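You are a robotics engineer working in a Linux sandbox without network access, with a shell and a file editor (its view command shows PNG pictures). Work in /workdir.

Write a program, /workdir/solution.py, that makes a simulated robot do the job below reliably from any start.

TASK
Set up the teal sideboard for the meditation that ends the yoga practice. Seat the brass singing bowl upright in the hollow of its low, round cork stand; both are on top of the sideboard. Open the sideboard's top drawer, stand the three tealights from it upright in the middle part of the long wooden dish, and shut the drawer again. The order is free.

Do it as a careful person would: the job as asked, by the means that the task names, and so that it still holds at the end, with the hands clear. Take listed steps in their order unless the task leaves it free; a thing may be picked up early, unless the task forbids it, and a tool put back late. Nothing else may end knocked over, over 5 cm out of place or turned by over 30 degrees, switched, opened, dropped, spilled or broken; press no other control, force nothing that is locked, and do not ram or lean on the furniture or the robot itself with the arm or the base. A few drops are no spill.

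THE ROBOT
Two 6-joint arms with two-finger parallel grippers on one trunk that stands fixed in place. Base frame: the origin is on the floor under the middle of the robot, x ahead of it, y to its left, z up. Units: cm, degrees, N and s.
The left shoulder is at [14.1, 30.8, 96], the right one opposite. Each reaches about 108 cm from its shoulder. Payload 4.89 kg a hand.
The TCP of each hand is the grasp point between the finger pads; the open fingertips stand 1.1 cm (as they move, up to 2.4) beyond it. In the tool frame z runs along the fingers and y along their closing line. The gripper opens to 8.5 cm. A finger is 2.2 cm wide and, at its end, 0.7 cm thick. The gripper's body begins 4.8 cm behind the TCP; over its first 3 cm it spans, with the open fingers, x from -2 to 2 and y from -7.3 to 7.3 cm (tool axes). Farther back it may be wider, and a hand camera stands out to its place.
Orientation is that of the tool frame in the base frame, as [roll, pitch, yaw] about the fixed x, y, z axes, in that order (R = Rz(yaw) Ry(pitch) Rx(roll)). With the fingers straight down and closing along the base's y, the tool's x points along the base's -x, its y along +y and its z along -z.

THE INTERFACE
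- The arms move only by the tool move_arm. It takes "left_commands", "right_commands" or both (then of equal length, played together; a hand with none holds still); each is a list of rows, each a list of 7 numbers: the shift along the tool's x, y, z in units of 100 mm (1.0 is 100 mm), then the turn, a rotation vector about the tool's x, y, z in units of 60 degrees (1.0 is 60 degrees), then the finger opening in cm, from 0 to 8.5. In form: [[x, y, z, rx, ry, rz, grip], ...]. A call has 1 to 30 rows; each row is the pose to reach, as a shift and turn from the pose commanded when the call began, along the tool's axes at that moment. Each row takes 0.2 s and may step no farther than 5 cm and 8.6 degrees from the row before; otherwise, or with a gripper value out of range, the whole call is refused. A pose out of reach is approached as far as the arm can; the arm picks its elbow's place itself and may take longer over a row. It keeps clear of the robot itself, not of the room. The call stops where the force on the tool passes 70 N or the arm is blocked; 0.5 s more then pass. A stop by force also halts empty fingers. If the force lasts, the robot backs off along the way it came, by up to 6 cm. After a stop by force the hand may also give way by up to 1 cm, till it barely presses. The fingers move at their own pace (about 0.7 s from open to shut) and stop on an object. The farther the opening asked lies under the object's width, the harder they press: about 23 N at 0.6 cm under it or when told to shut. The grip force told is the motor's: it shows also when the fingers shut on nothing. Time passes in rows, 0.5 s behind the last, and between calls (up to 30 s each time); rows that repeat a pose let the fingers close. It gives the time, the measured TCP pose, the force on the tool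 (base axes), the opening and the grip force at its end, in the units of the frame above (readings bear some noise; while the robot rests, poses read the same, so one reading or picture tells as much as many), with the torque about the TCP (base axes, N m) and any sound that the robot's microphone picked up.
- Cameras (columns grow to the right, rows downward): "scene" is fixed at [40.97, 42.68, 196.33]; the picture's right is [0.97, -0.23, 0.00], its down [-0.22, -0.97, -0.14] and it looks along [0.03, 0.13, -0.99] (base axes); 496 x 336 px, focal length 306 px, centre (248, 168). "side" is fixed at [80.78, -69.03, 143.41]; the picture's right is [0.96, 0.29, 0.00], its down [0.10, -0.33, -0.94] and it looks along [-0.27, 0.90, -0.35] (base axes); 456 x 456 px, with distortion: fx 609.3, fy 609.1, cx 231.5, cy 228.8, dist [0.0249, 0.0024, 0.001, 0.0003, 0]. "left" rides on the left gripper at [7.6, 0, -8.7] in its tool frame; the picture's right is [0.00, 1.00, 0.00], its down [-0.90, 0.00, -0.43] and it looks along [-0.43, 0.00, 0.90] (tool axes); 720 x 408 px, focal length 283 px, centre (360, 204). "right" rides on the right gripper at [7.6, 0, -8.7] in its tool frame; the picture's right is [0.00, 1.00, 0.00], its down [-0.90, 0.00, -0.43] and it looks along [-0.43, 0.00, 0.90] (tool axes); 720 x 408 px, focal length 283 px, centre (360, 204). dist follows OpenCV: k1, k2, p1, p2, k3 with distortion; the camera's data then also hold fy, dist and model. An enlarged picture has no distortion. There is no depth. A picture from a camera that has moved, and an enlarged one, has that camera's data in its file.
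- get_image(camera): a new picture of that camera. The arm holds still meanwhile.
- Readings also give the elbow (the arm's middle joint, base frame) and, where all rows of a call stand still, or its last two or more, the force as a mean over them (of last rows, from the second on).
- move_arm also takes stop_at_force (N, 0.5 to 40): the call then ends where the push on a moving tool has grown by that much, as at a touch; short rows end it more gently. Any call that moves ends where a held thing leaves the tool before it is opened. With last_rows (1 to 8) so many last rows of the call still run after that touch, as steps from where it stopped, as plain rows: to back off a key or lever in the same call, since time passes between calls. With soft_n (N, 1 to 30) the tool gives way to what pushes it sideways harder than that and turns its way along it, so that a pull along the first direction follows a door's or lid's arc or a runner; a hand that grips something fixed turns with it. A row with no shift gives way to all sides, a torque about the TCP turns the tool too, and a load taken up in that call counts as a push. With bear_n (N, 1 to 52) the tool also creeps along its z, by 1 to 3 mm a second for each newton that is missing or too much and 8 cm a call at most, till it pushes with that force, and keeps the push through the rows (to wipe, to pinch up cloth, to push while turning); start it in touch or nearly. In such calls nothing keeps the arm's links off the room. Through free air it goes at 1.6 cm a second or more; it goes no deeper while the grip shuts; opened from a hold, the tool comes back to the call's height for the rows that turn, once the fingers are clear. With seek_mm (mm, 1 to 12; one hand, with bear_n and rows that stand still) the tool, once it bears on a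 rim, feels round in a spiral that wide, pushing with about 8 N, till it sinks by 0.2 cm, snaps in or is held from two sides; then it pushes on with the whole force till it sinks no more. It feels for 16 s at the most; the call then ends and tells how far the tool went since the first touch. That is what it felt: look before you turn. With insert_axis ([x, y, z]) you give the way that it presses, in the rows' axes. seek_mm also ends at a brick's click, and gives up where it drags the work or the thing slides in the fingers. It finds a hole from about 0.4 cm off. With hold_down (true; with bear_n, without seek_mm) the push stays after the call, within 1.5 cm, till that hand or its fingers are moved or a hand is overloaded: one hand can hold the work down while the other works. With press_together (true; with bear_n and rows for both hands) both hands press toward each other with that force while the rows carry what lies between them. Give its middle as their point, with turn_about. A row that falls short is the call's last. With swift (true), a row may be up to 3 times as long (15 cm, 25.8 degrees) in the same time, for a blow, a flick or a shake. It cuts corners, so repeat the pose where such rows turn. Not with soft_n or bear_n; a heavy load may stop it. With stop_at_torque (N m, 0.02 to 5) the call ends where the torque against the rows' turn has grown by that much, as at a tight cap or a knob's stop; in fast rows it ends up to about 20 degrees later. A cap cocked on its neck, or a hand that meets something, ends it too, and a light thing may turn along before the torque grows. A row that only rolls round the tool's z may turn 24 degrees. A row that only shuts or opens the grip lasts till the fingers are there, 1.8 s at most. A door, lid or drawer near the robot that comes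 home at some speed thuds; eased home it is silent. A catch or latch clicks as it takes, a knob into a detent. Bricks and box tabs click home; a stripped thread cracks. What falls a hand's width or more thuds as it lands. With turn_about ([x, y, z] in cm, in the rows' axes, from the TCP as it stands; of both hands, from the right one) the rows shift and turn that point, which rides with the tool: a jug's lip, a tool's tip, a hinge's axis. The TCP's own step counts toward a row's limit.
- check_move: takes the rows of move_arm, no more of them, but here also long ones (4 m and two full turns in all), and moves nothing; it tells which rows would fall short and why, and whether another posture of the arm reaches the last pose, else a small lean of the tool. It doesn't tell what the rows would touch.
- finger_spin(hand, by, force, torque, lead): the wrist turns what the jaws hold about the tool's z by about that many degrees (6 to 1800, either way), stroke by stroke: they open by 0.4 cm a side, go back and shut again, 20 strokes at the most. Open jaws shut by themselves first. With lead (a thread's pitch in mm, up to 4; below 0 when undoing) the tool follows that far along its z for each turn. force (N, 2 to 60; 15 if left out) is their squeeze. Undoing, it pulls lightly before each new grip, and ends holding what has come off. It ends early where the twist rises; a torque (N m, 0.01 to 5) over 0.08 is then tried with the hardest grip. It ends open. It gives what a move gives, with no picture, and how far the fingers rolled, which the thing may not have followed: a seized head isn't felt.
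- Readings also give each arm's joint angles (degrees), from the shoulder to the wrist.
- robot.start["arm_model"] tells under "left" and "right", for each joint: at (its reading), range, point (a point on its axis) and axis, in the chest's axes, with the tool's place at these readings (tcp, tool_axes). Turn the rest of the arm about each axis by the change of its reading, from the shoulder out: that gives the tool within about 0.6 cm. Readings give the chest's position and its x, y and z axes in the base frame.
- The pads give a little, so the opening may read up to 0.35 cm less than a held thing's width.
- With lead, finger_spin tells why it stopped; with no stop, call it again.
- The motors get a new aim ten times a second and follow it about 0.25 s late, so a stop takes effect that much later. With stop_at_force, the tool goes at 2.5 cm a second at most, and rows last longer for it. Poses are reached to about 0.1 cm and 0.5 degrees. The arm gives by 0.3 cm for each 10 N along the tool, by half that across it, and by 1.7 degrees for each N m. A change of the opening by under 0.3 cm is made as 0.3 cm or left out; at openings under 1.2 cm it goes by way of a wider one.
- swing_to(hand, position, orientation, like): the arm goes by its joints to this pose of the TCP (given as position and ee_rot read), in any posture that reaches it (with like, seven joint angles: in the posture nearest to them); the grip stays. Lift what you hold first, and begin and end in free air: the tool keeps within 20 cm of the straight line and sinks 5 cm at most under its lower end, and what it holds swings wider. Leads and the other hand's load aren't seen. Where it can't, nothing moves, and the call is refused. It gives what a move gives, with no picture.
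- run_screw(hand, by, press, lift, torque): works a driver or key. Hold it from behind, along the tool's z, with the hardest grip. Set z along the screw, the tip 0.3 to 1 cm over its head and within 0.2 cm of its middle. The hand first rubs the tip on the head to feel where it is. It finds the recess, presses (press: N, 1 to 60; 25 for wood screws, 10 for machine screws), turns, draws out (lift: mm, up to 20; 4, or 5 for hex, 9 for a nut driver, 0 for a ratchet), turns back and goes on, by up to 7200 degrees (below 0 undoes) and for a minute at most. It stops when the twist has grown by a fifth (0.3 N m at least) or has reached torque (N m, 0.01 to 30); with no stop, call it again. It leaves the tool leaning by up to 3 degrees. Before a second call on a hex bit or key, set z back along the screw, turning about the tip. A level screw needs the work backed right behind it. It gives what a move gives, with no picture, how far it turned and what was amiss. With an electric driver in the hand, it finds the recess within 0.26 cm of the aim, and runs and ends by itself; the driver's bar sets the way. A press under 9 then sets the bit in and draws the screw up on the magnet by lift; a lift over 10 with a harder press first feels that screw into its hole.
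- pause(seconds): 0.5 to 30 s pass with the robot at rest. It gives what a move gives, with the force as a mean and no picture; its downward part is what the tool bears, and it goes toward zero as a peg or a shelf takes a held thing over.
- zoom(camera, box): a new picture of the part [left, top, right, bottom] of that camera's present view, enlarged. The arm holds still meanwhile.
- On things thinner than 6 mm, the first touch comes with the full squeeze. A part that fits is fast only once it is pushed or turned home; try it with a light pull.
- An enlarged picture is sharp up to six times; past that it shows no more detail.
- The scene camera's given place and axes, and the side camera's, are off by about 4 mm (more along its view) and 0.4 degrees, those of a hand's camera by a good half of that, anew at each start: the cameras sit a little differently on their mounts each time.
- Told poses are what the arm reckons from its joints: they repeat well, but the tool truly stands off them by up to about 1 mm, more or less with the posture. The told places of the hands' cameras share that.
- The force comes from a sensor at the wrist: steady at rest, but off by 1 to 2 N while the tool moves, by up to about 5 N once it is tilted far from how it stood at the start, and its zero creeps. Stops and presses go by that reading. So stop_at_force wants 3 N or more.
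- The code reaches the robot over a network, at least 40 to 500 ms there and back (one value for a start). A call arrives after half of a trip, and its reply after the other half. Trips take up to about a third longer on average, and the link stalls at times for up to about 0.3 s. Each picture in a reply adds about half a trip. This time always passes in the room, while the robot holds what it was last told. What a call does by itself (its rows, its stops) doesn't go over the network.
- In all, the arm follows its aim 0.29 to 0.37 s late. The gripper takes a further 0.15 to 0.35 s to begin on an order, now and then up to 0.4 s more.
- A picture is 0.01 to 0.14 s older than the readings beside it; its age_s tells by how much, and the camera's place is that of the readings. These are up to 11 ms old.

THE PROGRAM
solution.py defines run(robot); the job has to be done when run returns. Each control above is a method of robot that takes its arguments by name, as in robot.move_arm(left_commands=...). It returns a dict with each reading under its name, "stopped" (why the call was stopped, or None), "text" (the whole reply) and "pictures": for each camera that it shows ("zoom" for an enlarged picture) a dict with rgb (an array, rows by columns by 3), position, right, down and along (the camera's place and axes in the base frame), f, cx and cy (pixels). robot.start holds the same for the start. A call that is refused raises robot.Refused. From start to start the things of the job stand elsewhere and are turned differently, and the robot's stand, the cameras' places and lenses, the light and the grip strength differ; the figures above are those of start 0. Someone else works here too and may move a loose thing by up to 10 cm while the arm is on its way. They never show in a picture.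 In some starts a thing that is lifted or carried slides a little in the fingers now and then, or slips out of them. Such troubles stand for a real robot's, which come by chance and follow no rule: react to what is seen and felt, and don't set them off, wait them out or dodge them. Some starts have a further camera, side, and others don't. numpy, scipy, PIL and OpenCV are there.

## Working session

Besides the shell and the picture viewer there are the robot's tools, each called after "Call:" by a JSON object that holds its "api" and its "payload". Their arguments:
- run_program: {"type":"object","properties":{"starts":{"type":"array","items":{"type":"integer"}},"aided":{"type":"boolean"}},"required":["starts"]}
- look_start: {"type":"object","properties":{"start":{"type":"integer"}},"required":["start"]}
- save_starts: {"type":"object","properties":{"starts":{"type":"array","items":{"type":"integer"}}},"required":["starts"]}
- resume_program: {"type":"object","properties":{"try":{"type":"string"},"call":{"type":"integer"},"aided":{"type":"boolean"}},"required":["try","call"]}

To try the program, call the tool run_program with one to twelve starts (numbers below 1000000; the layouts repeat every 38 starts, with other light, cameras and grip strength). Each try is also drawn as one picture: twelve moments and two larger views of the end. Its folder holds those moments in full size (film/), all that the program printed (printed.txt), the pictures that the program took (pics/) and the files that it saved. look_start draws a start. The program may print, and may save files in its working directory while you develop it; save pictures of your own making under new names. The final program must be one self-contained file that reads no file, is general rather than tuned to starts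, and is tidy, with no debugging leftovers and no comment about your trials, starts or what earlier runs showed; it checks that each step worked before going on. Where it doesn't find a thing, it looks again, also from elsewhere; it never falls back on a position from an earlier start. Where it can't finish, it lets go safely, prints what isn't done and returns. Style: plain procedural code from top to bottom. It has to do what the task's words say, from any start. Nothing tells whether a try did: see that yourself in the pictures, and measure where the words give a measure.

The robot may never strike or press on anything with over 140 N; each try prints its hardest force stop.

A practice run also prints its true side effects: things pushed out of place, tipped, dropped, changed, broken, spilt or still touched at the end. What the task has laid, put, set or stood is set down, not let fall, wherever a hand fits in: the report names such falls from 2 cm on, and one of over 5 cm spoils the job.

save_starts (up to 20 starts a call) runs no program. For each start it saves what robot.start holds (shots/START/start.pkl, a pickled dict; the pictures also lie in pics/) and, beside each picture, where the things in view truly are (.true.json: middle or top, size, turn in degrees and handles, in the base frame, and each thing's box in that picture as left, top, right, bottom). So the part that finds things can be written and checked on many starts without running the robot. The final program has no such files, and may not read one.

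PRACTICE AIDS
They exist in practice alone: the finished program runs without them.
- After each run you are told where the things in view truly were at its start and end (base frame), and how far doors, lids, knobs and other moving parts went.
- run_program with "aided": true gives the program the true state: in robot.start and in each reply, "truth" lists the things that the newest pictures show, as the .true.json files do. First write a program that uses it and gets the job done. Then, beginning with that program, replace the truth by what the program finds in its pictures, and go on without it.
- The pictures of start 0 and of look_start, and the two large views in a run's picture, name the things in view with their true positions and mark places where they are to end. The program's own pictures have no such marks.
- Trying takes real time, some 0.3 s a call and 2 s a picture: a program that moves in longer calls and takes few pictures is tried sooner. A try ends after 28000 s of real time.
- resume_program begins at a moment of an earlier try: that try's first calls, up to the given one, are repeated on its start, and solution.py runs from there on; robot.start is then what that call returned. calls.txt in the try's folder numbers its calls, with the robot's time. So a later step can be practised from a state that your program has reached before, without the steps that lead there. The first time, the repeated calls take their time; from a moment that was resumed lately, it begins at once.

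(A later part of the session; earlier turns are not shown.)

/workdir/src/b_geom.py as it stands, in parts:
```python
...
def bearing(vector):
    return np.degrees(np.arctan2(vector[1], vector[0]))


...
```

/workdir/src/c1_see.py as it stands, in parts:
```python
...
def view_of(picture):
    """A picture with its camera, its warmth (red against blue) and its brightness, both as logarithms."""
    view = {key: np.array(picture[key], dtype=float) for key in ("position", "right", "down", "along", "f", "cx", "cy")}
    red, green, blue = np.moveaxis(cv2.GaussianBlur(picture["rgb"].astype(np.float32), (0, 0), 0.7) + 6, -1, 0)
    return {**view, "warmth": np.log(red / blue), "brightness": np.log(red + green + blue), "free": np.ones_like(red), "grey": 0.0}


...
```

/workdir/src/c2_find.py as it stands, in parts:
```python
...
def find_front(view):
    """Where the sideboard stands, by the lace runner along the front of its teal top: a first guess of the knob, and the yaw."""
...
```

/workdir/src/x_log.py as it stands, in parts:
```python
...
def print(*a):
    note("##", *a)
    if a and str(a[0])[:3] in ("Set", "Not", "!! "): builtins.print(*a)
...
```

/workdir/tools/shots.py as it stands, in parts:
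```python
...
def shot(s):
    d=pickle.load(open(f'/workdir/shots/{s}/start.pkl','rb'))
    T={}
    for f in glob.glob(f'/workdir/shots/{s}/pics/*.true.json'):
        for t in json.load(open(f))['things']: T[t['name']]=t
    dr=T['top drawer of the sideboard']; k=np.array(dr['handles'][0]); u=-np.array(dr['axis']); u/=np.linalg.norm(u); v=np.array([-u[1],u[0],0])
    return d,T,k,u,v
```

```bash
cd /workdir; cat src/d_motion.py src/e_task.py
```

```text
# ---------------------------------------------------------------- moving

def where(job, hand):
    axes = Rotation.from_euler("xyz", job["now"][hand + "_ee_rot"], degrees=True).as_matrix()
    return pose_from(job["now"][hand + "_position"], axes)


def row_to(start, pose, opening):
    axes = tool_axes(start)
    turn = Rotation.from_matrix(axes.T @ tool_axes(pose)).as_rotvec(degrees=True)
    return [float(value) for value in (*(axes.T @ (pose[:3] - start[:3]) / 10), *(turn / 60), opening)]


def send(robot, job, hand, rows, **options):
    """Plays rows on one arm; False where the call was stopped."""
    job["now"] = robot.move_arm(**{hand + "_commands": rows}, **options)
    job["opening"][hand] = rows[-1][6]
    return not job["now"]["stopped"]


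def move(robot, job, hand, goal, opening=None, pace=4.0, **options):
    """Goes straight to a pose, easing in and out, at most a pace a row. False where a touch ended it."""
    opening = job["opening"][hand] if opening is None else opening
    start, goal = unwound(job, hand, where(job, hand)), unwound(job, hand, goal)
    way = goal - start
    length = max(np.linalg.norm(way[:3]) / pace, (np.abs(way[3]) + np.abs(way[4:]).sum() / 2) / 7, np.abs(way[4:]).sum() / 7)
    if length > 23:
        return all(move(robot, job, hand, pose, opening, pace, **options) for pose in (start + way / 2, goal))
    count = int(np.ceil(length)) + (1 if "stop_at_force" in options else 3)
    ramp = 1 if "stop_at_force" in options else 4
    speeds = np.minimum(np.minimum(np.arange(count, 0, -1), np.arange(1, count + 1)), ramp)
    rows = [row_to(start, start + share * way, opening) for share in np.cumsum(speeds) / speeds.sum()]
    if not send(robot, job, hand, rows, **options):
        if "stop_at_force" not in options:
            raise Setback(f"the {hand} arm was stopped: {job['now']['stopped']}")
        return False
    if "soft_n" not in options and np.linalg.norm(where(job, hand)[:3] - goal[:3]) > 1.0:
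        raise Setback(f"the {hand} arm does not reach")
    return True


def grip(robot, job, hand, opening):
    """Opens or shuts the fingers and gives the width at which they came to rest."""
    send(robot, job, hand, [[0.0] * 6 + [opening]] * 2)
    return job["now"][hand + "_width"]


def rise(robot, job, hand, height):
    pose = where(job, hand)
    if pose[2] < height - 0.5:
        move(robot, job, hand, leaned(job, hand, at_height(pose, height)), pace=2.5)


def travel(robot, job, hand, goal, opening=None, height=CROSSING_Z):
    """Rises, crosses and comes down to a pose. Wide turns are made in front of the sideboard."""
    rise(robot, job, hand, height)
    start, over = where(job, hand), leaned(job, hand, at_height(goal, max(goal[2], height)))
    turn = np.abs(unwound(job, hand, over) - unwound(job, hand, start))[3:].max()
    if turn > 40:
        if depth_of(job, start) > 0:
            move(robot, job, hand, shifted(start, -(depth_of(job, start) + 4) * toward(job["yaw"])))
        if depth_of(job, over) > 0:
            move(robot, job, hand, shifted(over, -(depth_of(job, over) + 4) * toward(job["yaw"])), opening)
    move(robot, job, hand, over, opening)
    if goal[2] < height:
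        move(robot, job, hand, goal, pace=2.5)


def rest_pose(job, hand):
    """Where an arm waits: high up on its own side, clear of the sideboard and of the other arm."""
    pose = pose_at([49.0, 67.0 if hand == "left" else -67.0, 125.0], 0)
    return shifted(pose, -max(depth_of(job, pose) + 10, 0) * toward(job["yaw"]))


def rest(robot, job, hand):
    pose, goal = where(job, hand), rest_pose(job, hand)
    if np.linalg.norm(pose[:3] - goal[:3]) > 3:
        rise(robot, job, hand, CROSSING_Z)
        if depth_of(job, pose) > 0:
            move(robot, job, hand, shifted(at_height(where(job, hand), max(pose[2], 112)), -(depth_of(job, pose) + 4) * toward(job["yaw"])))
        move(robot, job, hand, goal)


def work_with(robot, job, hand):
    """Makes room for one hand by sending the other to rest."""
    rest(robot, job, "left" if hand == "right" else "right")
    job["hand"] = hand
    return hand


def nearest_hand(job, *points):
    return min(HANDS, key=lambda hand: sum(gap(job["arms"][hand]["base"], point) for point in points))


def set_down(robot, job, hand, lowest):
    """Lowers what the hand holds until it touches; False where nothing was felt down to a height."""
    return not move(robot, job, hand, at_height(where(job, hand), lowest), pace=0.15, stop_at_force=3.5)


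def touch_pose(point, heading, tilt):
    """The pose that has the lowest edge of the shut fingertips at a point."""
    axes = tool_axes(pose_at(point, heading, tilt))
    return pose_at(point - axes @ [1.1 * np.sign(tilt), 0, fingertip(0.0)], heading, tilt)


def drag(robot, job, hand, pose, shift):
    """Presses the shut fingertips lightly on a thing and draws it over its ground."""
    move(robot, job, hand, shifted(pose, 1.0 * UP), pace=0.5, stop_at_force=4)
    if not set_down(robot, job, hand, pose[2] - 0.6) or where(job, hand)[2] > pose[2] + 0.7:
        raise Setback("the fingertips did not come down on the thing to be drawn")
    move(robot, job, hand, shifted(where(job, hand), -0.2 * UP))
    move(robot, job, hand, shifted(where(job, hand), shift), pace=0.4, stop_at_force=12)
    move(robot, job, hand, shifted(where(job, hand), 3 * UP), pace=1.0)

# ---------------------------------------------------------------- the drawer

def drawer_hand(job):
    """The hand that can draw the knob all the way without folding its arm against the trunk."""
    wrist = spot(job, -DRAWER_TRAVEL - 15, 0, 0)
    return min(HANDS, key=lambda hand: abs(gap(job["arms"][hand]["base"], wrist) - 50))


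def knob_pose(job, opened, back=0.0):
    pose = pose_at(spot(job, -opened - 0.5, 0, job["knob"][2]), job["yaw"], 38)
    return shifted(pose, -back * tool_axes(pose)[:, 2])


def locate_knob(robot, job):
    hand = work_with(robot, job, drawer_hand(job))
    for side in (0, 15, -15):
        travel(robot, job, hand, pose_at(spot(job, -20, side, CROSSING_Z), job["yaw"], 35), 8.5)
        knob = find_knob(look(robot, job, hand, "knob far"), job)
        if knob is not None:
            job["knob"] = knob
            travel(robot, job, hand, knob_pose(job, 0, 8), KNOB_OPENING)
            knob = fit_knob(look(robot, job, hand, "knob near"), job, knob)
        if knob is not None:
            job["knob"] = knob
            return
    raise Setback("the top drawer's knob is not to be seen")


def slide_drawer(robot, job, opened):
    """Takes the knob and eases the drawer out or home until it meets its stop."""
    hand = work_with(robot, job, drawer_hand(job))
    before = knob_pose(job, job["opened"], 8)
    if np.linalg.norm(where(job, hand)[:3] - before[:3]) > 3:
        travel(robot, job, hand, before, KNOB_OPENING)
    move(robot, job, hand, knob_pose(job, job["opened"], 4), KNOB_OPENING)
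    move(robot, job, hand, knob_pose(job, job["opened"]), pace=0.4, stop_at_force=6)
    if abs(grip(robot, job, hand, 0.0) - 2 * KNOB_RADIUS) < 0.5:
        begin, way = where(job, hand), opened - job["opened"]
        pull = -np.sign(way) * toward(job["yaw"])
        if move(robot, job, hand, shifted(begin, max(abs(way) - 1.5, 0) * pull), pace=1.1, stop_at_force=20, soft_n=4):
            move(robot, job, hand, shifted(where(job, hand), 3 * pull), pace=0.2, stop_at_force=8)
        job["opened"] += depth_of(job, begin) - depth_of(job, where(job, hand))
    grip(robot, job, hand, KNOB_OPENING)
    move(robot, job, hand, knob_pose(job, job["opened"], 8), pace=2)
    seen = fit_knob(look(robot, job, hand, "knob after"), job, spot(job, -job["opened"], 0, job["knob"][2]))
    if seen is not None and abs(depth_of(job, seen) + job["opened"]) > 0.8:
        job["opened"] = -depth_of(job, seen)
    if abs(job["opened"] - opened) > 1.0:
        raise Setback(f"the drawer stands {job['opened']:.1f} cm open")
    job["opened"] = opened


def open_drawer(robot, job):
    slide_drawer(robot, job, DRAWER_TRAVEL)


def shut_drawer(robot, job):
    slide_drawer(robot, job, 0.0)


# ---------------------------------------------------------------- the tealights

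def light_pose(light, heading, tilt):
    """The grasp of a tealight, given by the middle of its top, with the fingertips just off the ground."""
    along = tool_axes(pose_at(light, heading, tilt))[:, 2]
    tip_height = 0.25 + 1.1 * abs(np.sin(np.radians(tilt)))
    tip = light + (1.1 - LIGHT_HEIGHT) * UP + along * (1.1 - tip_height) / -along[2]
    return pose_at(tip - fingertip(2 * LIGHT_RADIUS) * along, heading, tilt)


def slot_point(dish, along):
    return at_height(dish[:3] + along * toward(dish[3]), DISH_FLOOR_Z + LIGHT_HEIGHT)


def in_dish(dish, light):
    """A tealight's place along and across the dish."""
    return (light - dish[:3]) @ toward(dish[3]), (light - dish[:3]) @ toward(dish[3] + 90)


def slot_pose(job, hand, along, tilt, offset):
    """The pose that stands a held tealight in a slot, fingers closing along the dish, and the lean that its reach asks for."""
    point, options = slot_point(job["dish"], along), []
    for turn in (90, -90):
        pose = pose_at(point, job["dish"][3] + turn, tilt)
        pose = shifted(pose, -tool_axes(pose) @ offset)
        lean = lean_for(job, hand, shifted(pose, 2 * UP), 0.6)
        pose = turned(pose, lean, point - LIGHT_HEIGHT * UP)
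        twist = abs(posture(job, hand, pose)[2])
        options.append((np.linalg.norm(lean) + (twist / 200 if twist < 165 else 90), pose))
    return min(options, key=lambda option: option[0])[::-1]


def best_grasp(job, hand, light, others, tilts):
    """The roomiest grasp of a tealight with one of the given tilts, and how much room it leaves."""
    points, blocks = hand_points(LIGHT_OPENING), room_blocks(job, others)
    best = (-np.inf, -np.inf, None)
    for heading, tilt in product(np.arange(0, 360, 10) + job["yaw"], tilts):
        pose = light_pose(light, heading, tilt)
        if reachable(job, hand, pose, 1.0):
            room = clearance(pose, points, blocks)
            score = min(room, 1.0) - abs(tilt) / 200 - abs(posture(job, hand, pose)[2]) / 2000
            if score > best[0]:
                best = (score, room, pose)
    return best[1:]


def take_light(robot, job, hand, light, pose):
    """Picks a tealight up and gives the middle of its top in the tool frame."""
    travel(robot, job, hand, shifted(pose, 10 * UP), LIGHT_OPENING, CARRY_Z)
    move(robot, job, hand, shifted(pose, 3.5 * UP), pace=0.6, stop_at_force=5)
    seen = fit_light(look(robot, job, hand, "light hover"), light)
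    if seen is None or gap(seen, light) > 1.0:
        raise Setback("the tealight is not where it was")
    pose = light_pose(seen, pose[3], pose[4])
    move(robot, job, hand, shifted(pose, 2.5 * UP))
    if not move(robot, job, hand, pose, pace=0.25, stop_at_force=4) and where(job, hand)[2] > pose[2] + 0.5:
        raise Setback("the hand met something on its way to the tealight")
    again = fit_light(look(robot, job, hand, "light low"), seen)
    if again is None or gap(again, seen) > 0.5:
        raise Setback("the tealight is not between the fingers")
    if grip(robot, job, hand, LIGHT_SQUEEZE) < LIGHT_HELD:
        raise Setback("the fingers missed the tealight")
    job["held"] = "light"
    return tool_axes(pose).T @ (seen - pose[:3])


def release_light(robot, job, hand, pose):
    """Sets the held tealight down from just over a pose and draws the fingers off it."""
    if not move(robot, job, hand, shifted(pose, 1.0 * UP), pace=0.4, stop_at_force=4) or not set_down(robot, job, hand, pose[2] - 0.8):
        print("release: odd", where(job, hand) - pose, job["now"]["stopped"])
    grip(robot, job, hand, LIGHT_OPENING - 0.3)
    job["held"] = None
    move(robot, job, hand, shifted(where(job, hand), 2 * UP), pace=1.0)


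def draw_light_out(robot, job, hand, light, others):
    """Draws a tealight that stands too near the drawer's walls toward the drawer's middle."""
    places = [spot(job, depth - job["opened"], side, light[2]) for depth in (12, 14, 16, 18) for side in (-5, -2.5, 0, 2.5, 5)]
    way = np.linspace(0.3, 1, 6)[:, None]
    place = max(places, key=lambda place: min([6] + [np.linalg.norm(light + way * (place - light) - other, axis=1).min()
                                                     for other in others]) - gap(place, light) / 10)
    points, blocks = hand_points(0.0), room_blocks(job, others)
    best = (0.3, None)
    for heading, tilt in product(np.arange(0, 360, 10) + job["yaw"], (-25, -35, -45)):
        poses = [touch_pose(point, heading, tilt) for point in (light, place)]
        if passable(job, hand, poses):
            score = min(1.5, *[clearance(pose, points, blocks) for pose in poses]) - abs(tilt) / 200 - abs(wrapped(heading - bearing(place - light))) / 1000
            best = max(best, (score, poses[0]), key=lambda option: option[0])
    if best[1] is None:
        raise Setback("there is no room for the hand at the tealight")
    pose = best[1]
    print("  draw out", round(best[0], 2), np.round(pose, 1), np.round(place - light, 1))
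    travel(robot, job, hand, shifted(pose, 11 * UP), 0.0, CARRY_Z)
    move(robot, job, hand, shifted(pose, 4 * UP), pace=0.6, stop_at_force=5)
    seen = fit_light(look(robot, job, hand, "light drag"), light)
    light = light if seen is None else seen
    drag(robot, job, hand, touch_pose(light, pose[3], pose[4]), place - light)


def carry_one_light(robot, job, hand, lights, along):
    leans = {tilt: slot_pose(job, hand, along, tilt, UP)[1] for tilt in range(-15, 16, 5)}
    if min(leans.values()) > 12:
        raise Setback("the dish is out of reach")
    tilts = [tilt for tilt, lean in leans.items() if lean < min(leans.values()) + 2]
    options = [(*best_grasp(job, hand, light, [other for other in lights if other is not light], tilts), light) for light in lights]
    room, pose, light = max(options, key=lambda option: option[0])
    others = [other for other in lights if other is not light]
    print("light", np.round([depth_of(job, light) + job["opened"], side_of(job, light)], 1), "room", round(room, 2), np.round(pose, 1))
    if room < 0.7:
        draw_light_out(robot, job, hand, light, others)
        return False
    offset = take_light(robot, job, hand, light, pose)
    goal, _ = slot_pose(job, hand, along, pose[4], offset)
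    travel(robot, job, hand, leaned(job, hand, at_height(goal, CARRY_Z)), height=CARRY_Z)
    for height in (5.0, 2.0):
        picture = look(robot, job, hand, "dish held")
        job["dish"] = fit_dish(picture, job["dish"])
        offset = held_light(picture, where(job, hand), offset)
        goal, _ = slot_pose(job, hand, along, pose[4], offset)
        move(robot, job, hand, leaned(job, hand, shifted(goal, height * UP)), pace=1.5)
    release_light(robot, job, hand, goal)
    rise(robot, job, hand, CROSSING_Z)
    look(robot, job, hand, "dish after")
    return True


def stand_lights(robot, job):
    hand = work_with(robot, job, nearest_hand(job, spot(job, -12, 0, 0), job["dish"]))
    for _ in range(8):
        if not job["slots"]:
            return
        travel(robot, job, hand, pose_at(spot(job, -12, 0, CARRY_Z), job["yaw"], -25), 8.5, CARRY_Z)
        lights = find_lights(look(robot, job, hand, "drawer"), job, DRAWER_FLOOR_Z)
        if not lights:
            raise Setback("no tealight is to be seen")
        if carry_one_light(robot, job, hand, lights, job["slots"][0]):
            job["slots"].pop(0)


# ---------------------------------------------------------------- the bowl

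def rim_pose(bowl, heading, tilt):
    """The grasp of the bowl's wall, given the middle of its rim."""
    axes = tool_axes(pose_at(bowl, heading, tilt))
    return pose_at(bowl + 7.5 * axes[:, 1] - 1.7 * UP - 0.53 * axes[:, 2], heading, tilt)


def far_stance(job, hand, poses_at, opening, blocks):
    """A heading and tilt that lean the hand away from the mirror and suit all of a step's poses."""
    points = hand_points(opening)
    for turn, tilt in sorted(product(range(-50, 51, 5), range(-20, -46, -5)), key=lambda s: abs(s[0]) / 2 + abs(s[1] + 30)):
        heading = job["yaw"] + 145 + turn
        poses = poses_at(heading, tilt)
        if passable(job, hand, poses) and all(clearance(pose, points, blocks) > 1.0 for pose in poses):
            return heading, tilt
    raise Setback("the place is out of reach")


def bowl_stance(job, hand):
    seat = at_height(job["stand"], STAND_FLOOR_Z + BOWL_HEIGHT)
    return far_stance(job, hand, lambda h, t: [rim_pose(rim + lift * UP, h, t) for rim in (job["bowl"], seat) for lift in (0, 7)],
                      BOWL_OPENING, furniture_blocks(job) + dish_blocks(job["dish"]))


def draw_stand_forward(robot, job):
    """The mirror's frame hangs too low for the seated bowl, so a stand close under it is drawn out."""
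    hand = work_with(robot, job, nearest_hand(job, job["bowl"], job["stand"]))
    for _ in range(4):
        def view_at(heading, tilt):
            return [pose_at(at_height(job["stand"] + 8 * toward(heading), CROSSING_Z), heading, tilt)]

        def touches_at(heading, tilt):
            pose = touch_pose(job["stand"] - toward(job["yaw"]), heading, tilt)
            return [pose, shifted(pose, shift), at_height(pose, CROSSING_Z), *view_at(heading, tilt)]

        shift = -max(depth_of(job, job["stand"]) - FREE_DEPTH, 0) * toward(job["yaw"])
        blocks = furniture_blocks(job) + dish_blocks(job["dish"]) + bowl_blocks(job)
        stance = far_stance(job, hand, touches_at, 0.0, blocks)
        travel(robot, job, hand, view_at(*stance)[0], 8.5)
        job["stand"] = fit_stand(look(robot, job, hand, "stand"), job["stand"])
        shift = -max(depth_of(job, job["stand"]) - FREE_DEPTH, 0) * toward(job["yaw"])
        print("stand way", np.round(shift, 2), stance)
        if np.linalg.norm(shift) < 0.35:
            return
        pose = touches_at(*stance)[0]
        travel(robot, job, hand, shifted(pose, 4 * UP), 0.0)
        drag(robot, job, hand, pose, shift)
        job["stand"] = job["stand"] + shift
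    raise Setback("the stand stays under the mirror's frame")


def seat_bowl(robot, job):
    hand = work_with(robot, job, nearest_hand(job, job["bowl"], job["stand"]))
    heading, tilt = bowl_stance(job, hand)
    print("bowl stance", heading, tilt)
    travel(robot, job, hand, shifted(rim_pose(job["bowl"], heading, tilt), 9 * UP), BOWL_OPENING)
    for height in (4.5, 0.0):
        job["bowl"], _ = fit_bowl(look(robot, job, hand, "bowl above"), job["bowl"])
        pose = rim_pose(job["bowl"], heading, tilt)
        move(robot, job, hand, at_height(pose, where(job, hand)[2]))
        if not move(robot, job, hand, shifted(pose, height * UP), pace=0.4, stop_at_force=4):
            raise Setback("the hand met something on its way to the bowl")
    seen, _ = fit_bowl(look(robot, job, hand, "bowl low"), job["bowl"])
    if gap(seen, job["bowl"]) > 0.8:
        job["bowl"] = seen
        raise Setback("the bowl is not where it was")
    if grip(robot, job, hand, 0.0) < BOWL_HELD:
        raise Setback("the fingers missed the bowl")
    job["held"] = "bowl"
    way = depth_of(job, job["bowl"]) - (FREE_DEPTH - 1.5)
    if way > 0:
        move(robot, job, hand, shifted(pose, 0.3 * UP))
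        move(robot, job, hand, shifted(pose, 0.3 * UP - way * toward(job["yaw"])), pace=0.6)
    move(robot, job, hand, at_height(where(job, hand), pose[2] + 6.5), pace=1.2)
    rim = where(job, hand)[:3] + job["bowl"] - pose[:3]
    picture = look(robot, job, hand, "bowl held")
    rim, normal = fit_bowl(picture, rim)
    job["stand"] = fit_stand(picture, job["stand"])
    seat = at_height(job["stand"], STAND_FLOOR_Z + BOWL_HEIGHT)
    goal = shifted(turned(where(job, hand), np.degrees(np.cross(normal, UP)), rim), seat - rim)
    print("bowl normal", np.round(normal, 3))
    move(robot, job, hand, shifted(goal, 5.7 * UP), pace=1.5)
    look(robot, job, hand, "bowl over")
    move(robot, job, hand, shifted(goal, 1.6 * UP), pace=0.5, stop_at_force=4)
    set_down(robot, job, hand, goal[2] - 1.2)
    print("bowl touch", np.round(where(job, hand) - goal, 2))
    grip(robot, job, hand, BOWL_OPENING)
    job["held"] = None
    rise(robot, job, hand, pose[2] + 9)
    job["bowl"], normal = fit_bowl(look(robot, job, hand, "bowl after"), seat)
    print("seated", np.round(job["bowl"] - seat, 2), np.round(normal, 3))


# ---------------------------------------------------------------- the whole job

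def let_go(robot, job):
    """Sets down what the working hand holds, opens it and lifts it clear."""
    hand = job["hand"]
    if job["held"]:
        if job["now"][hand + "_width"] > (LIGHT_HELD if job["held"] == "light" else BOWL_HELD):
            set_down(robot, job, hand, DRAWER_FLOOR_Z)
        look(robot, job, hand, "lost")
    if job["opening"][hand] < 3:
        grip(robot, job, hand, BOWL_OPENING if job["held"] == "bowl" else LIGHT_OPENING)
    job["held"] = None
    rise(robot, job, hand, CROSSING_Z)


def attempt(robot, job, step, tries):
    for _ in range(tries):
        try:
            step(robot, job)
            return True
        except (Setback, robot.Refused) as trouble:
            print(f"Setback: {trouble}.")
            let_go(robot, job)
    return False


def run(robot):
    job = {"now": robot.start, "arms": {hand: arm_measures(robot.start, hand) for hand in HANDS},
           "opening": dict.fromkeys(HANDS, 8.5), "hand": "left", "held": None, "opened": 0.0, "slots": [SLOTS[0], SLOTS[2], SLOTS[1]]}
    survey(robot, job)
    attempt(robot, job, locate_knob, 2)
    if attempt(robot, job, open_drawer, 2):
        attempt(robot, job, stand_lights, 4)
    attempt(robot, job, shut_drawer, 2)
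    attempt(robot, job, draw_stand_forward, 2)
    attempt(robot, job, seat_bowl, 3)
    for hand in HANDS:
        rest(robot, job, hand)
    look(robot, job, "scene", "end")
```

```bash
cd /workdir; cat src/x_log.py src/x_truth.py tools/runlog.py tools/t_shape.py tools/t_survey.py tools/shots.py tools/g.py; ls shots | head -50; ls runs/017_start0 runs/017_start0/pics | head -80
```

```text
# ================= development logging
import pickle, builtins
LOG = []
TRACE = open("trace.txt", "w")
CALLS = [0]
def note(*a):
    builtins.print(*a, file=TRACE, flush=True)
def print(*a):
    note("##", *a)
    if a and str(a[0])[:3] in ("Set", "Not", "!! "): builtins.print(*a)
_send = send
def send(robot, job, hand, rows, **options):
    ok = _send(robot, job, hand, rows, **options)
    n = job["now"]; CALLS[0] += 1
    p = where(job, hand)
    uv = (round(float(depth_of(job, p)), 2), round(float(side_of(job, p)), 2)) if "knob" in job else ""
    note(CALLS[0], "t", n["t"], hand[0], len(rows), np.round(p, 2).tolist(), "uv", uv, "F", n[hand + "_ft_force"], "w", n[hand + "_width"], options, n["stopped"] or "", *[l for l in n["text"].split("\n") if "reach" in l or "sound" in l.lower() or "heard" in l])
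    return ok
def record(robot, job, camera, tag, reply):
    CALLS[0] += 1
    picture = reply["pictures"][camera]
    picture["truth"] = reply.get("truth", [])
    LOG.append(pickle.loads(pickle.dumps(dict(tag=tag, camera=camera, truth=picture["truth"], t=reply.get("t"), call=CALLS[0], position=picture["position"],
               now={k: v for k, v in job["now"].items() if k not in ("pictures", "truth", "arm_model")}, job={k: v for k, v in job.items() if k != "now"}))))
    pickle.dump(LOG, open("log.pkl", "wb"))
    note(CALLS[0], "look", tag, [(t["name"].split()[-1], t["centre"], t.get("tilt")) for t in picture["truth"] if t["name"] in ("tealight", "singing bowl", "cork bowl stand", "long wooden dish")])
    return picture

# ================= development stubs (truth)
def look(robot, job, camera, tag=""):
    return record(robot, job, camera, tag, robot.get_image(camera=camera))
def named(picture, name): return [t for t in picture["truth"] if t["name"] == name]
def survey(robot, job):
    T = {t["name"]: t for t in robot.start["truth"]}
    d = T["top drawer of the sideboard"]
    job["knob"] = np.array(d["handles"][0]); job["yaw"] = bearing(-np.array(d["axis"]))
    job["dish"] = np.array([*T["long dish"]["top"][:2], DISH_RIM_Z, T["long dish"]["yaw"]])
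    job["stand"] = at_height(T["bowl ring"]["top"], STAND_RIM_Z)
    job["bowl"] = at_height(T["singing bowl"]["centre"], TOP_Z + BOWL_HEIGHT)
def find_knob(picture, job): return job["knob"]
def fit_knob(picture, job, guess):
    t = named(picture, "top drawer of the sideboard")
    return np.array(t[0]["handles"][0]) if t else None
def all_lights(picture): return [np.array(t["centre"]) + LIGHT_HEIGHT / 2 * UP for t in named(picture, "tealight")]
def find_lights(picture, job, floor): return [at_height(p, floor + LIGHT_HEIGHT) for p in all_lights(picture) if abs(p[2] - floor - LIGHT_HEIGHT) < 1.2]
def fit_light(picture, guess):
    L = all_lights(picture)
    return at_height(min(L, key=lambda p: np.linalg.norm(p - guess)), guess[2]) if L else None
def held_light(picture, pose, guess):
    L = all_lights(picture)
    if not L: return guess
    o = tool_axes(pose).T @ (min(L, key=lambda p: np.linalg.norm(p - pose[:3])) - pose[:3])
    if np.linalg.norm(o - guess) > 0.2: print("  slid", np.round(o - guess, 2))
    return o
def fit_dish(picture, guess):
    t = named(picture, "long dish")
    return np.array([*t[0]["top"][:2], DISH_RIM_Z, guess[3] + wrapped(2 * (t[0]["yaw"] - guess[3])) / 2]) if t else guess
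def fit_stand(picture, guess):
    t = named(picture, "bowl ring")
    return at_height(t[0]["top"], STAND_RIM_Z) if t else guess
def fit_bowl(picture, guess):
    t = named(picture, "singing bowl")
    return (np.array(t[0]["centre"]) + 4.05 * UP, UP) if t else (guess, UP)
import pickle,glob,json,cv2,numpy as np
def entries(run):
    """log entries of a run, each with its picture"""
    L=pickle.load(open(run+'/log.pkl','rb'))
    files=[f for f in sorted(glob.glob(run+'/pics/*.png')) if not f.split('/')[-1].startswith('000_')]
    assert len(files)>=len(L),(len(files),len(L))
    for e,f in zip(L,files):
        assert f.endswith(e['camera']+'.png'),(f,e['camera'])
        e['file']=f
    return L
def picture(e):
    c=json.load(open(e['file'][:-4]+'.json'))
    p={k:np.array(c[k],float) for k in('position','right','down','along')}
    p.update({k:c[k] for k in('f','cx','cy')}); p['rgb']=cv2.imread(e['file'])[...,::-1].copy(); p['truth']=e['truth']
    return p
if __name__=='__main__':
    import sys
    for e in entries(sys.argv[1]):
        if len(sys.argv)==2 or e['tag'] in sys.argv[2:]: print(e['file'] if len(sys.argv)>2 else (e['tag'],e['file']))
import sys; sys.path.insert(0,'/workdir/tools')
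exec(''.join(open('/workdir/src/'+f).read() for f in ('a_head.py','b_geom.py','c1_see.py','c2_find.py','d_motion.py')))
from runlog import *
from shots import shot
import glob
def views(run):
    s=int(run.split('start')[1]); d,*_=shot(s)
    off={h:mount_error(view_of(d['pictures'][h]),where({'now':d},h))[0] for h in HANDS}
    for e in entries(run):
        p=picture(e); v=view_of(p); v['rgb']=p['rgb']
        if e['camera'] in HANDS:
            pose=where(e,e['camera']); v['position']=v['position']+tool_axes(pose)@off[e['camera']]; hide_gripper(v,pose,e['now'][e['camera']+'_width'])
        yield e,v
def tr(e,name): return [t for t in e['truth'] if t['name']==name]
if __name__=='__main__':
    from cam import grid
    ims=[]
    def flat(v,o,a,b,h,res):
        g,px=flatten(v,o,(a,b),(h,h),res); return grid(sample(v['rgb'],px),(-h,h),(-h,h),res,1,0.7)
    V=list(views('runs/017_start18'))+list(views('runs/017_start34'))
    for tag,k in(('stand',0),('bowl low',0),('bowl low',1)):
        e,v=[x for x in V if x[0]['tag']==tag][k]; o=np.array([*tr(e,'bowl ring')[0]['top'][:2],92.5]); a=at_height(v['position']-o,0); r=np.linalg.norm(a); a/=r
        print('stand cam',r,v['position'][2]); ims.append(flat(v,o,a,np.cross(UP,a),8,0.04))
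    for tag,k in(('bowl above',0),('bowl above',3),('bowl after',1)):
        e,v=[x for x in V if x[0]['tag']==tag][k]; o=np.array(tr(e,'singing bowl')[0]['centre'])+4.1*UP; a=at_height(v['position']-o,0); r=np.linalg.norm(a); a/=r
        print('bowl cam',r,v['position'][2],o[2]); ims.append(flat(v,o,a,np.cross(UP,a),9,0.045))
    cv2.imwrite('view/m.png',np.vstack([np.hstack([i[:400,:400] for i in ims[k:k+3]]) for k in(0,3)]))
import sys; sys.path.insert(0,'/workdir/tools')
exec(''.join(open('/workdir/src/'+f).read() for f in ('a_head.py','b_geom.py','c1_see.py','c2_find.py','d_motion.py')))
from shots import *
import time
def one(s):
    d,T,k,u,v=shot(s); t0=time.time()
    view=view_of(d['pictures']['scene']); sc,kn,yaw=find_front(view)
    job=dict(knob=kn,yaw=yaw); o='%2d sc %.3f knob %5.1f %5.1f yaw %4.1f'%(s,sc,(kn-k)@u,(kn-k)@v,yaw-bearing(u))
    for n,t in(('dish',T['long dish']['top']),('stand',T['bowl ring']['top']),('bowl',T['singing bowl']['centre'])):
        st=find_on_top(view,job,n,True); o+=' %s %s'%(n[0],'NONE' if st is None else '%.1f'%gap(st,t))
        if n=='dish' and st is not None: o+='/%.0f'%(wrapped(2*(st[3]-T['long dish']['yaw']))/2)
    return o+' %.0fs'%(time.time()-t0)
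if __name__=='__main__':
    from multiprocessing import Pool
    cv2.setNumThreads(1)
    R=Pool(2).map(one,eval(sys.argv[1]))
    for i,r in enumerate(R): print(r,end=' | ' if i%2==0 else '\n')
import pickle,json,glob,numpy as np
def shot(s):
    d=pickle.load(open(f'/workdir/shots/{s}/start.pkl','rb'))
    T={}
    for f in glob.glob(f'/workdir/shots/{s}/pics/*.true.json'):
        for t in json.load(open(f))['things']: T[t['name']]=t
    dr=T['top drawer of the sideboard']; k=np.array(dr['handles'][0]); u=-np.array(dr['axis']); u/=np.linalg.norm(u); v=np.array([-u[1],u[0],0])
    return d,T,k,u,v
import sys,cv2,numpy as np
# g.py out cols scale gamma files...
out,cols,sc,g=sys.argv[1],int(sys.argv[2]),float(sys.argv[3]),float(sys.argv[4])
ims=[cv2.resize((255*(cv2.imread(f)/255.)**g).astype(np.uint8),None,fx=sc,fy=sc,interpolation=cv2.INTER_AREA if sc<1 else cv2.INTER_CUBIC) for f in sys.argv[5:]]
H=max(i.shape[0] for i in ims);W=max(i.shape[1] for i in ims)
R=-(-len(ims)//cols); M=np.zeros((R*H,cols*W,3),np.uint8)
for k,i in enumerate(ims): M[k//cols*H:k//cols*H+i.shape[0],k%cols*W:k%cols*W+i.shape[1]]=i
cv2.imwrite(out,M)
0
1
10
11
12
13
14
15
16
17
18
19
2
20
21
22
23
24
25
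26
27
28
29
3
30
31
32
33
34
35
36
37
4
5
6
7
8
9
runs/017_start0:
calls.txt
film
film.png
log.pkl
pics
printed.txt
solution.py
trace.txt

runs/017_start0/pics:
000_left.json
000_left.png
000_right.json
000_right.png
000_scene.json
000_scene.png
000_side.json
000_side.png
004_right.json
004_right.png
008_right.json
008_right.png
019_right.json
019_right.png
024_left.json
024_left.png
031_left.json
031_left.png
035_left.json
035_left.png
044_left.json
044_left.png
046_left.json
046_left.png
055_left.json
055_left.png
058_left.json
058_left.png
063_left.json
063_left.png
074_left.json
074_left.png
079_left.json
079_left.png
083_left.json
083_left.png
089_left.json
089_left.png
091_left.json
091_left.png
099_left.json
099_left.png
102_left.json
102_left.png
105_left.json
105_left.png
109_left.json
109_left.png
112_left.json
112_left.png
127_right.json
127_right.png
136_left.json
136_left.png
147_left.json
147_left.png
149_left.json
149_left.png
153_left.json
153_left.png
156_left.json
156_left.png
159_left.json
159_left.png
162_left.json
162_left.png
167_left.json
167_left.png
172_scene.json
```

```bash
cd /workdir; python3 tools/g.py view/m.png 3 1 0.8 shots/10/pics/*scene.png shots/19/pics/*scene.png shots/27/pics/*scene.png shots/28/pics/*scene.png shots/16/pics/*scene.png shots/0/pics/*scene.png; python3 tools/runlog.py runs/017_start18 | cut -c1-80
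```

```text
('knob far', 'runs/017_start18/pics/004_left.png')
('knob near', 'runs/017_start18/pics/008_left.png')
('knob after', 'runs/017_start18/pics/019_left.png')
('drawer', 'runs/017_start18/pics/024_right.png')
('light hover', 'runs/017_start18/pics/031_right.png')
('light low', 'runs/017_start18/pics/035_right.png')
('dish held', 'runs/017_start18/pics/044_right.png')
('dish held', 'runs/017_start18/pics/046_right.png')
('dish after', 'runs/017_start18/pics/055_right.png')
('drawer', 'runs/017_start18/pics/059_right.png')
('light hover', 'runs/017_start18/pics/064_right.png')
('light low', 'runs/017_start18/pics/068_right.png')
('dish held', 'runs/017_start18/pics/073_right.png')
('dish held', 'runs/017_start18/pics/075_right.png')
('dish after', 'runs/017_start18/pics/083_right.png')
('drawer', 'runs/017_start18/pics/087_right.png')
('light drag', 'runs/017_start18/pics/092_right.png')
('drawer', 'runs/017_start18/pics/102_right.png')
('light hover', 'runs/017_start18/pics/107_right.png')
('light low', 'runs/017_start18/pics/110_right.png')
('dish held', 'runs/017_start18/pics/118_right.png')
('dish held', 'runs/017_start18/pics/120_right.png')
('dish after', 'runs/017_start18/pics/128_right.png')
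('knob after', 'runs/017_start18/pics/142_left.png')
('stand', 'runs/017_start18/pics/148_left.png')
('stand', 'runs/017_start18/pics/159_left.png')
('bowl above', 'runs/017_start18/pics/161_left.png')
('bowl above', 'runs/017_start18/pics/164_left.png')
('bowl low', 'runs/017_start18/pics/168_left.png')
('bowl held', 'runs/017_start18/pics/171_left.png')
('bowl over', 'runs/017_start18/pics/173_left.png')
('bowl after', 'runs/017_start18/pics/179_left.png')
('end', 'runs/017_start18/pics/182_scene.png')
```

View /workdir/view/m.png

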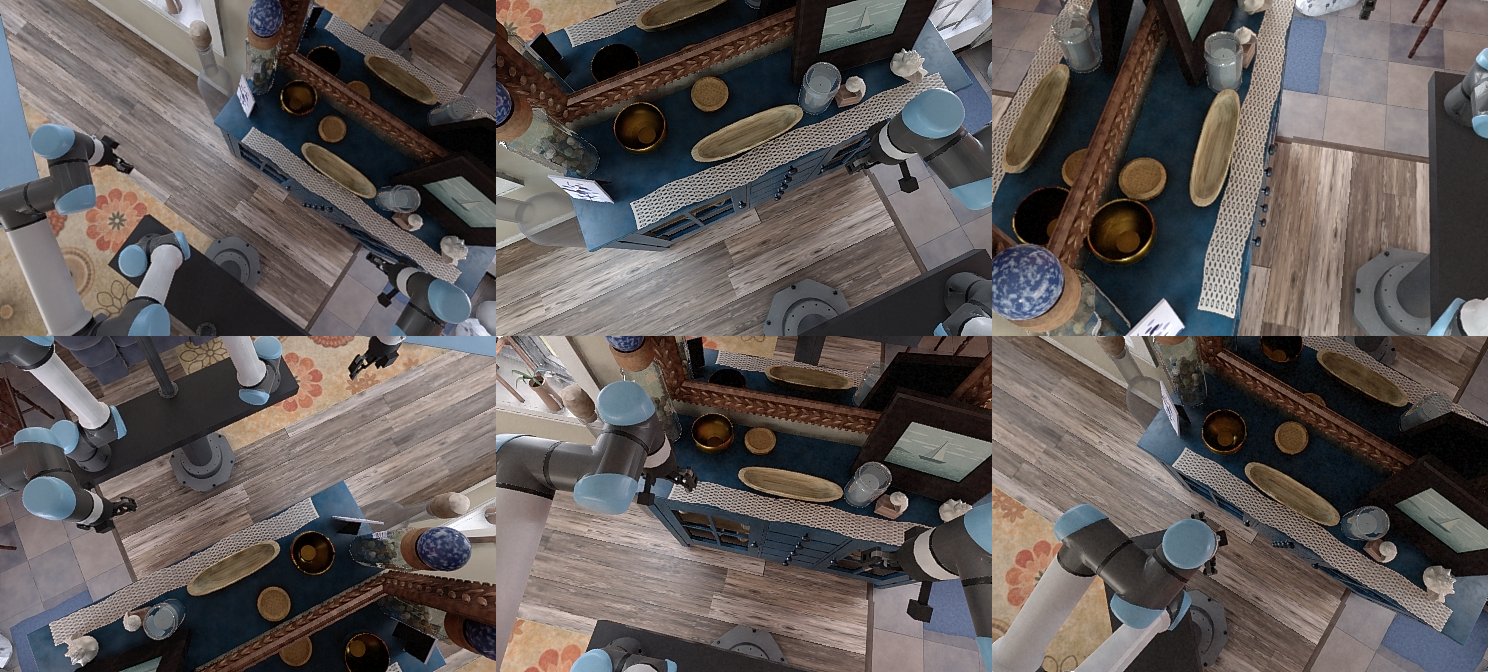

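```bash
cd /workdir; P=runs/017_start18/pics; python3 tools/g.py view/m.png 3 0.7 0.8 $P/004_left.png $P/008_left.png $P/024_right.png $P/031_right.png $P/035_right.png $P/044_right.png $P/055_right.png $P/148_left.png $P/161_left.png $P/168_left.png $P/171_left.png $P/179_left.png; python3 - <<'E'
import sys; sys.path.insert(0,'tools')
exec(''.join(open('src/'+f).read() for f in ('a_head.py','b_geom.py','c1_see.py','c2_find.py','d_motion.py')))
from shots import *
d,T,k,u,v=shot(10); print(find_front(view_of(d['pictures']['scene'])),k,bearing(u)); print({a:b for a,b in d['pictures']['scene'].items() if a!='rgb'})
print([ (s,'side' in shot(s)[0]['pictures']) for s in range(38) if 'side' not in shot(s)[0]['pictures']])
E
```

```text
(np.float32(0.04067345), array([ 48.11088258, -78.51032597,  80.        ]), np.float64(-14.0)) [ 69.2 -15.   80. ] -0.0
{'position': array([ 52.87,  19.62, 201.16]), 'right': array([ 0.5773, -0.8166,  0.    ]), 'down': array([-0.8116, -0.5737, -0.1104]), 'along': array([ 0.0902,  0.0638, -0.9939]), 'f': 253.2, 'cx': 248.0, 'cy': 168.0, 'age_s': 0.037}
[]
```

View /workdir/view/m.png

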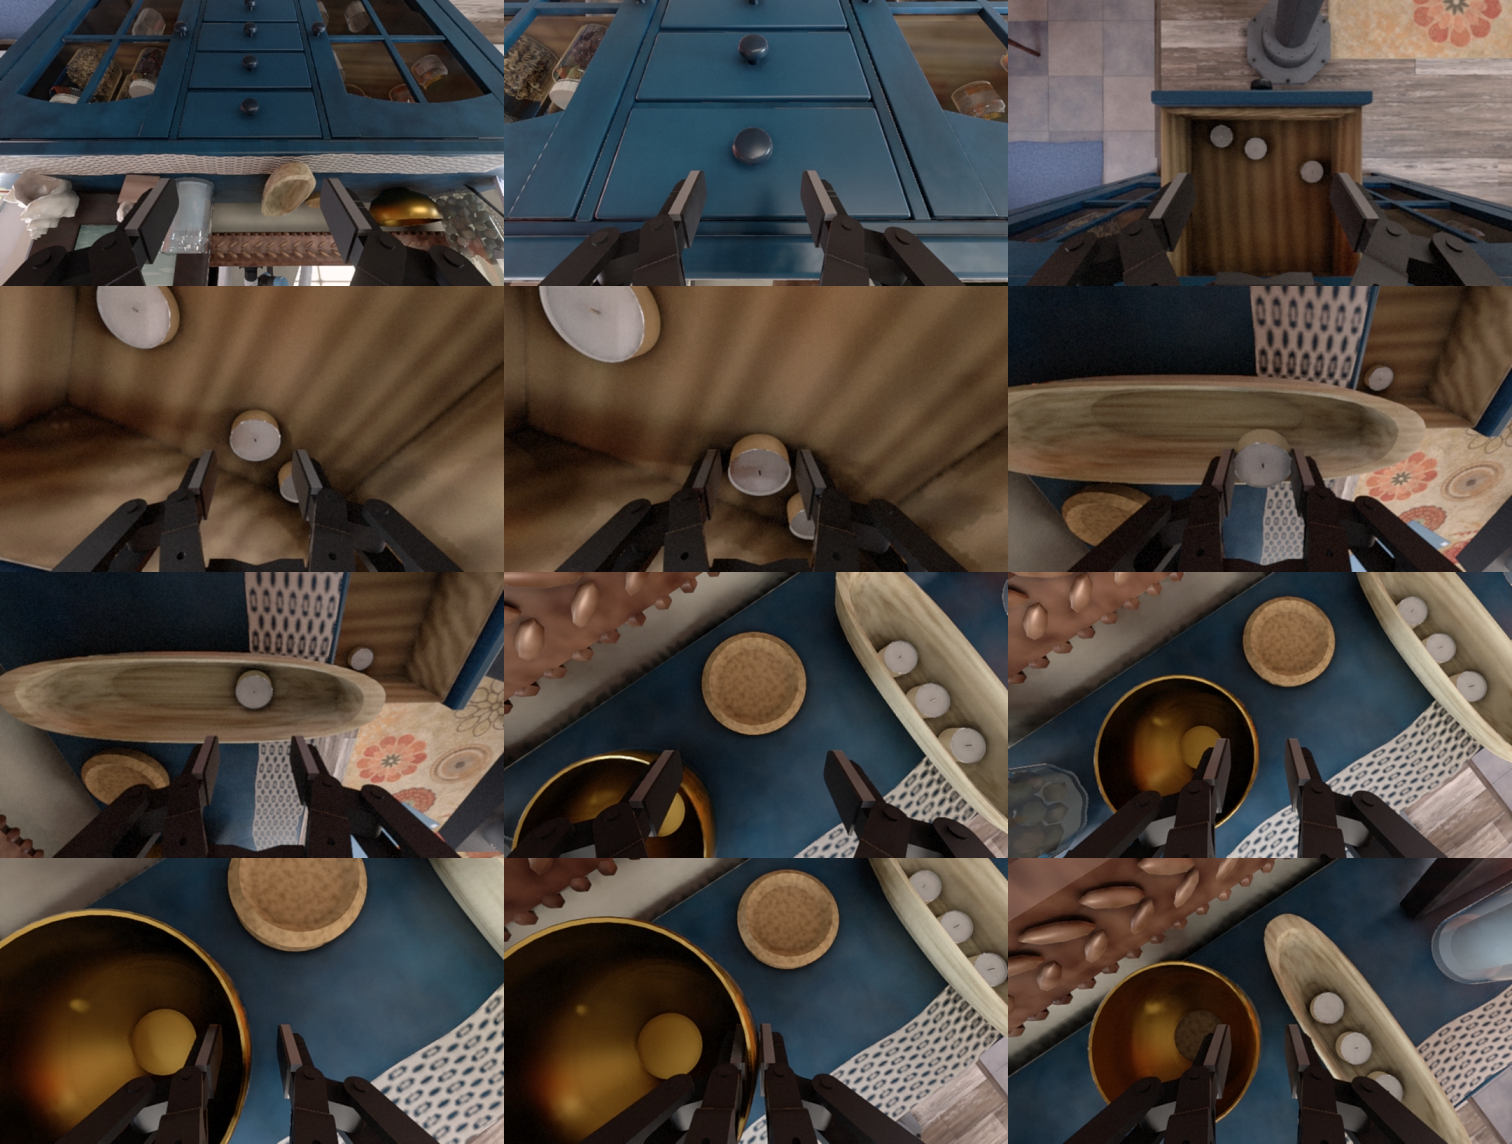

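Call:
{"api": "save_starts", "payload": {"starts": [38,39,40,41,42,43,44,45,46,47,48,49,50,51,52,53,54,55,56,57]}}

```text
shots/38: start.pkl, pics/000_scene.true.json, pics/000_right.true.json, pics/000_left.true.json, pics/000_side.true.json
shots/39: start.pkl, pics/000_scene.true.json, pics/000_right.true.json, pics/000_left.true.json, pics/000_side.true.json
shots/40: start.pkl, pics/000_scene.true.json, pics/000_right.true.json, pics/000_left.true.json, pics/000_side.true.json
shots/41: start.pkl, pics/000_scene.true.json, pics/000_right.true.json, pics/000_left.true.json, pics/000_side.true.json
shots/42: start.pkl, pics/000_scene.true.json, pics/000_right.true.json, pics/000_left.true.json, pics/000_side.true.json
shots/43: start.pkl, pics/000_scene.true.json, pics/000_right.true.json, pics/000_left.true.json, pics/000_side.true.json
shots/44: start.pkl, pics/000_scene.true.json, pics/000_right.true.json, pics/000_left.true.json, pics/000_side.true.json
shots/45: start.pkl, pics/000_scene.true.json, pics/000_right.true.json, pics/000_left.true.json, pics/000_side.true.json
shots/46: start.pkl, pics/000_scene.true.json, pics/000_right.true.json, pics/000_left.true.json, pics/000_side.true.json
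shots/47: start.pkl, pics/000_scene.true.json, pics/000_right.true.json, pics/000_left.true.json, pics/000_side.true.json
shots/48: start.pkl, pics/000_scene.true.json, pics/000_right.true.json, pics/000_left.true.json, pics/000_side.true.json
shots/49: start.pkl, pics/000_scene.true.json, pics/000_right.true.json, pics/000_left.true.json, pics/000_side.true.json
shots/50: start.pkl, pics/000_scene.true.json, pics/000_right.true.json, pics/000_left.true.json, pics/000_side.true.json
shots/51: start.pkl, pics/000_scene.true.json, pics/000_right.true.json, pics/000_left.true.json, pics/000_side.true.json
shots/52: start.pkl, pics/000_scene.true.json, pics/000_right.true.json, pics/000_left.true.json, pics/000_side.true.json
shots/53: start.pkl, pics/000_scene.true.json, pics/000_right.true.json, pics/000_left.true.json, pics/000_side.true.json
shots/54: start.pkl, pics/000_scene.true.json, pics/000_right.true.json, pics/000_left.true.json, pics/000_side.true.json
shots/55: start.pkl, pics/000_scene.true.json, pics/000_right.true.json, pics/000_left.true.json, pics/000_side.true.json
shots/56: start.pkl, pics/000_scene.true.json, pics/000_right.true.json, pics/000_left.true.json, pics/000_side.true.json
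shots/57: start.pkl, pics/000_scene.true.json, pics/000_right.true.json, pics/000_left.true.json, pics/000_side.true.json
```

Call:
{"api": "save_starts", "payload": {"starts": [58,59,60,61,62,63,64,65,66,67,68,69,70,71,72,73,74,75,76,107]}}

```text
shots/58: start.pkl, pics/000_scene.true.json, pics/000_right.true.json, pics/000_left.true.json, pics/000_side.true.json
shots/59: start.pkl, pics/000_scene.true.json, pics/000_right.true.json, pics/000_left.true.json, pics/000_side.true.json
shots/60: start.pkl, pics/000_scene.true.json, pics/000_right.true.json, pics/000_left.true.json, pics/000_side.true.json
shots/61: start.pkl, pics/000_scene.true.json, pics/000_right.true.json, pics/000_left.true.json, pics/000_side.true.json
shots/62: start.pkl, pics/000_scene.true.json, pics/000_right.true.json, pics/000_left.true.json, pics/000_side.true.json
shots/63: start.pkl, pics/000_scene.true.json, pics/000_right.true.json, pics/000_left.true.json, pics/000_side.true.json
shots/64: start.pkl, pics/000_scene.true.json, pics/000_right.true.json, pics/000_left.true.json, pics/000_side.true.json
shots/65: start.pkl, pics/000_scene.true.json, pics/000_right.true.json, pics/000_left.true.json, pics/000_side.true.json
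shots/66: start.pkl, pics/000_scene.true.json, pics/000_right.true.json, pics/000_left.true.json, pics/000_side.true.json
shots/67: start.pkl, pics/000_scene.true.json, pics/000_right.true.json, pics/000_left.true.json, pics/000_side.true.json
shots/68: start.pkl, pics/000_scene.true.json, pics/000_right.true.json, pics/000_left.true.json, pics/000_side.true.json
shots/69: start.pkl, pics/000_scene.true.json, pics/000_right.true.json, pics/000_left.true.json, pics/000_side.true.json
shots/70: start.pkl, pics/000_scene.true.json, pics/000_right.true.json, pics/000_left.true.json, pics/000_side.true.json
shots/71: start.pkl, pics/000_scene.true.json, pics/000_right.true.json, pics/000_left.true.json, pics/000_side.true.json
shots/72: start.pkl, pics/000_scene.true.json, pics/000_right.true.json, pics/000_left.true.json, pics/000_side.true.json
shots/73: start.pkl, pics/000_scene.true.json, pics/000_right.true.json, pics/000_left.true.json, pics/000_side.true.json
shots/74: start.pkl, pics/000_scene.true.json, pics/000_right.true.json, pics/000_left.true.json, pics/000_side.true.json
shots/75: start.pkl, pics/000_scene.true.json, pics/000_right.true.json, pics/000_left.true.json, pics/000_side.true.json
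shots/76: start.pkl, pics/000_scene.true.json, pics/000_right.true.json, pics/000_left.true.json, pics/000_side.true.json
shots/107: start.pkl, pics/000_scene.true.json, pics/000_right.true.json, pics/000_left.true.json, pics/000_side.true.json
```

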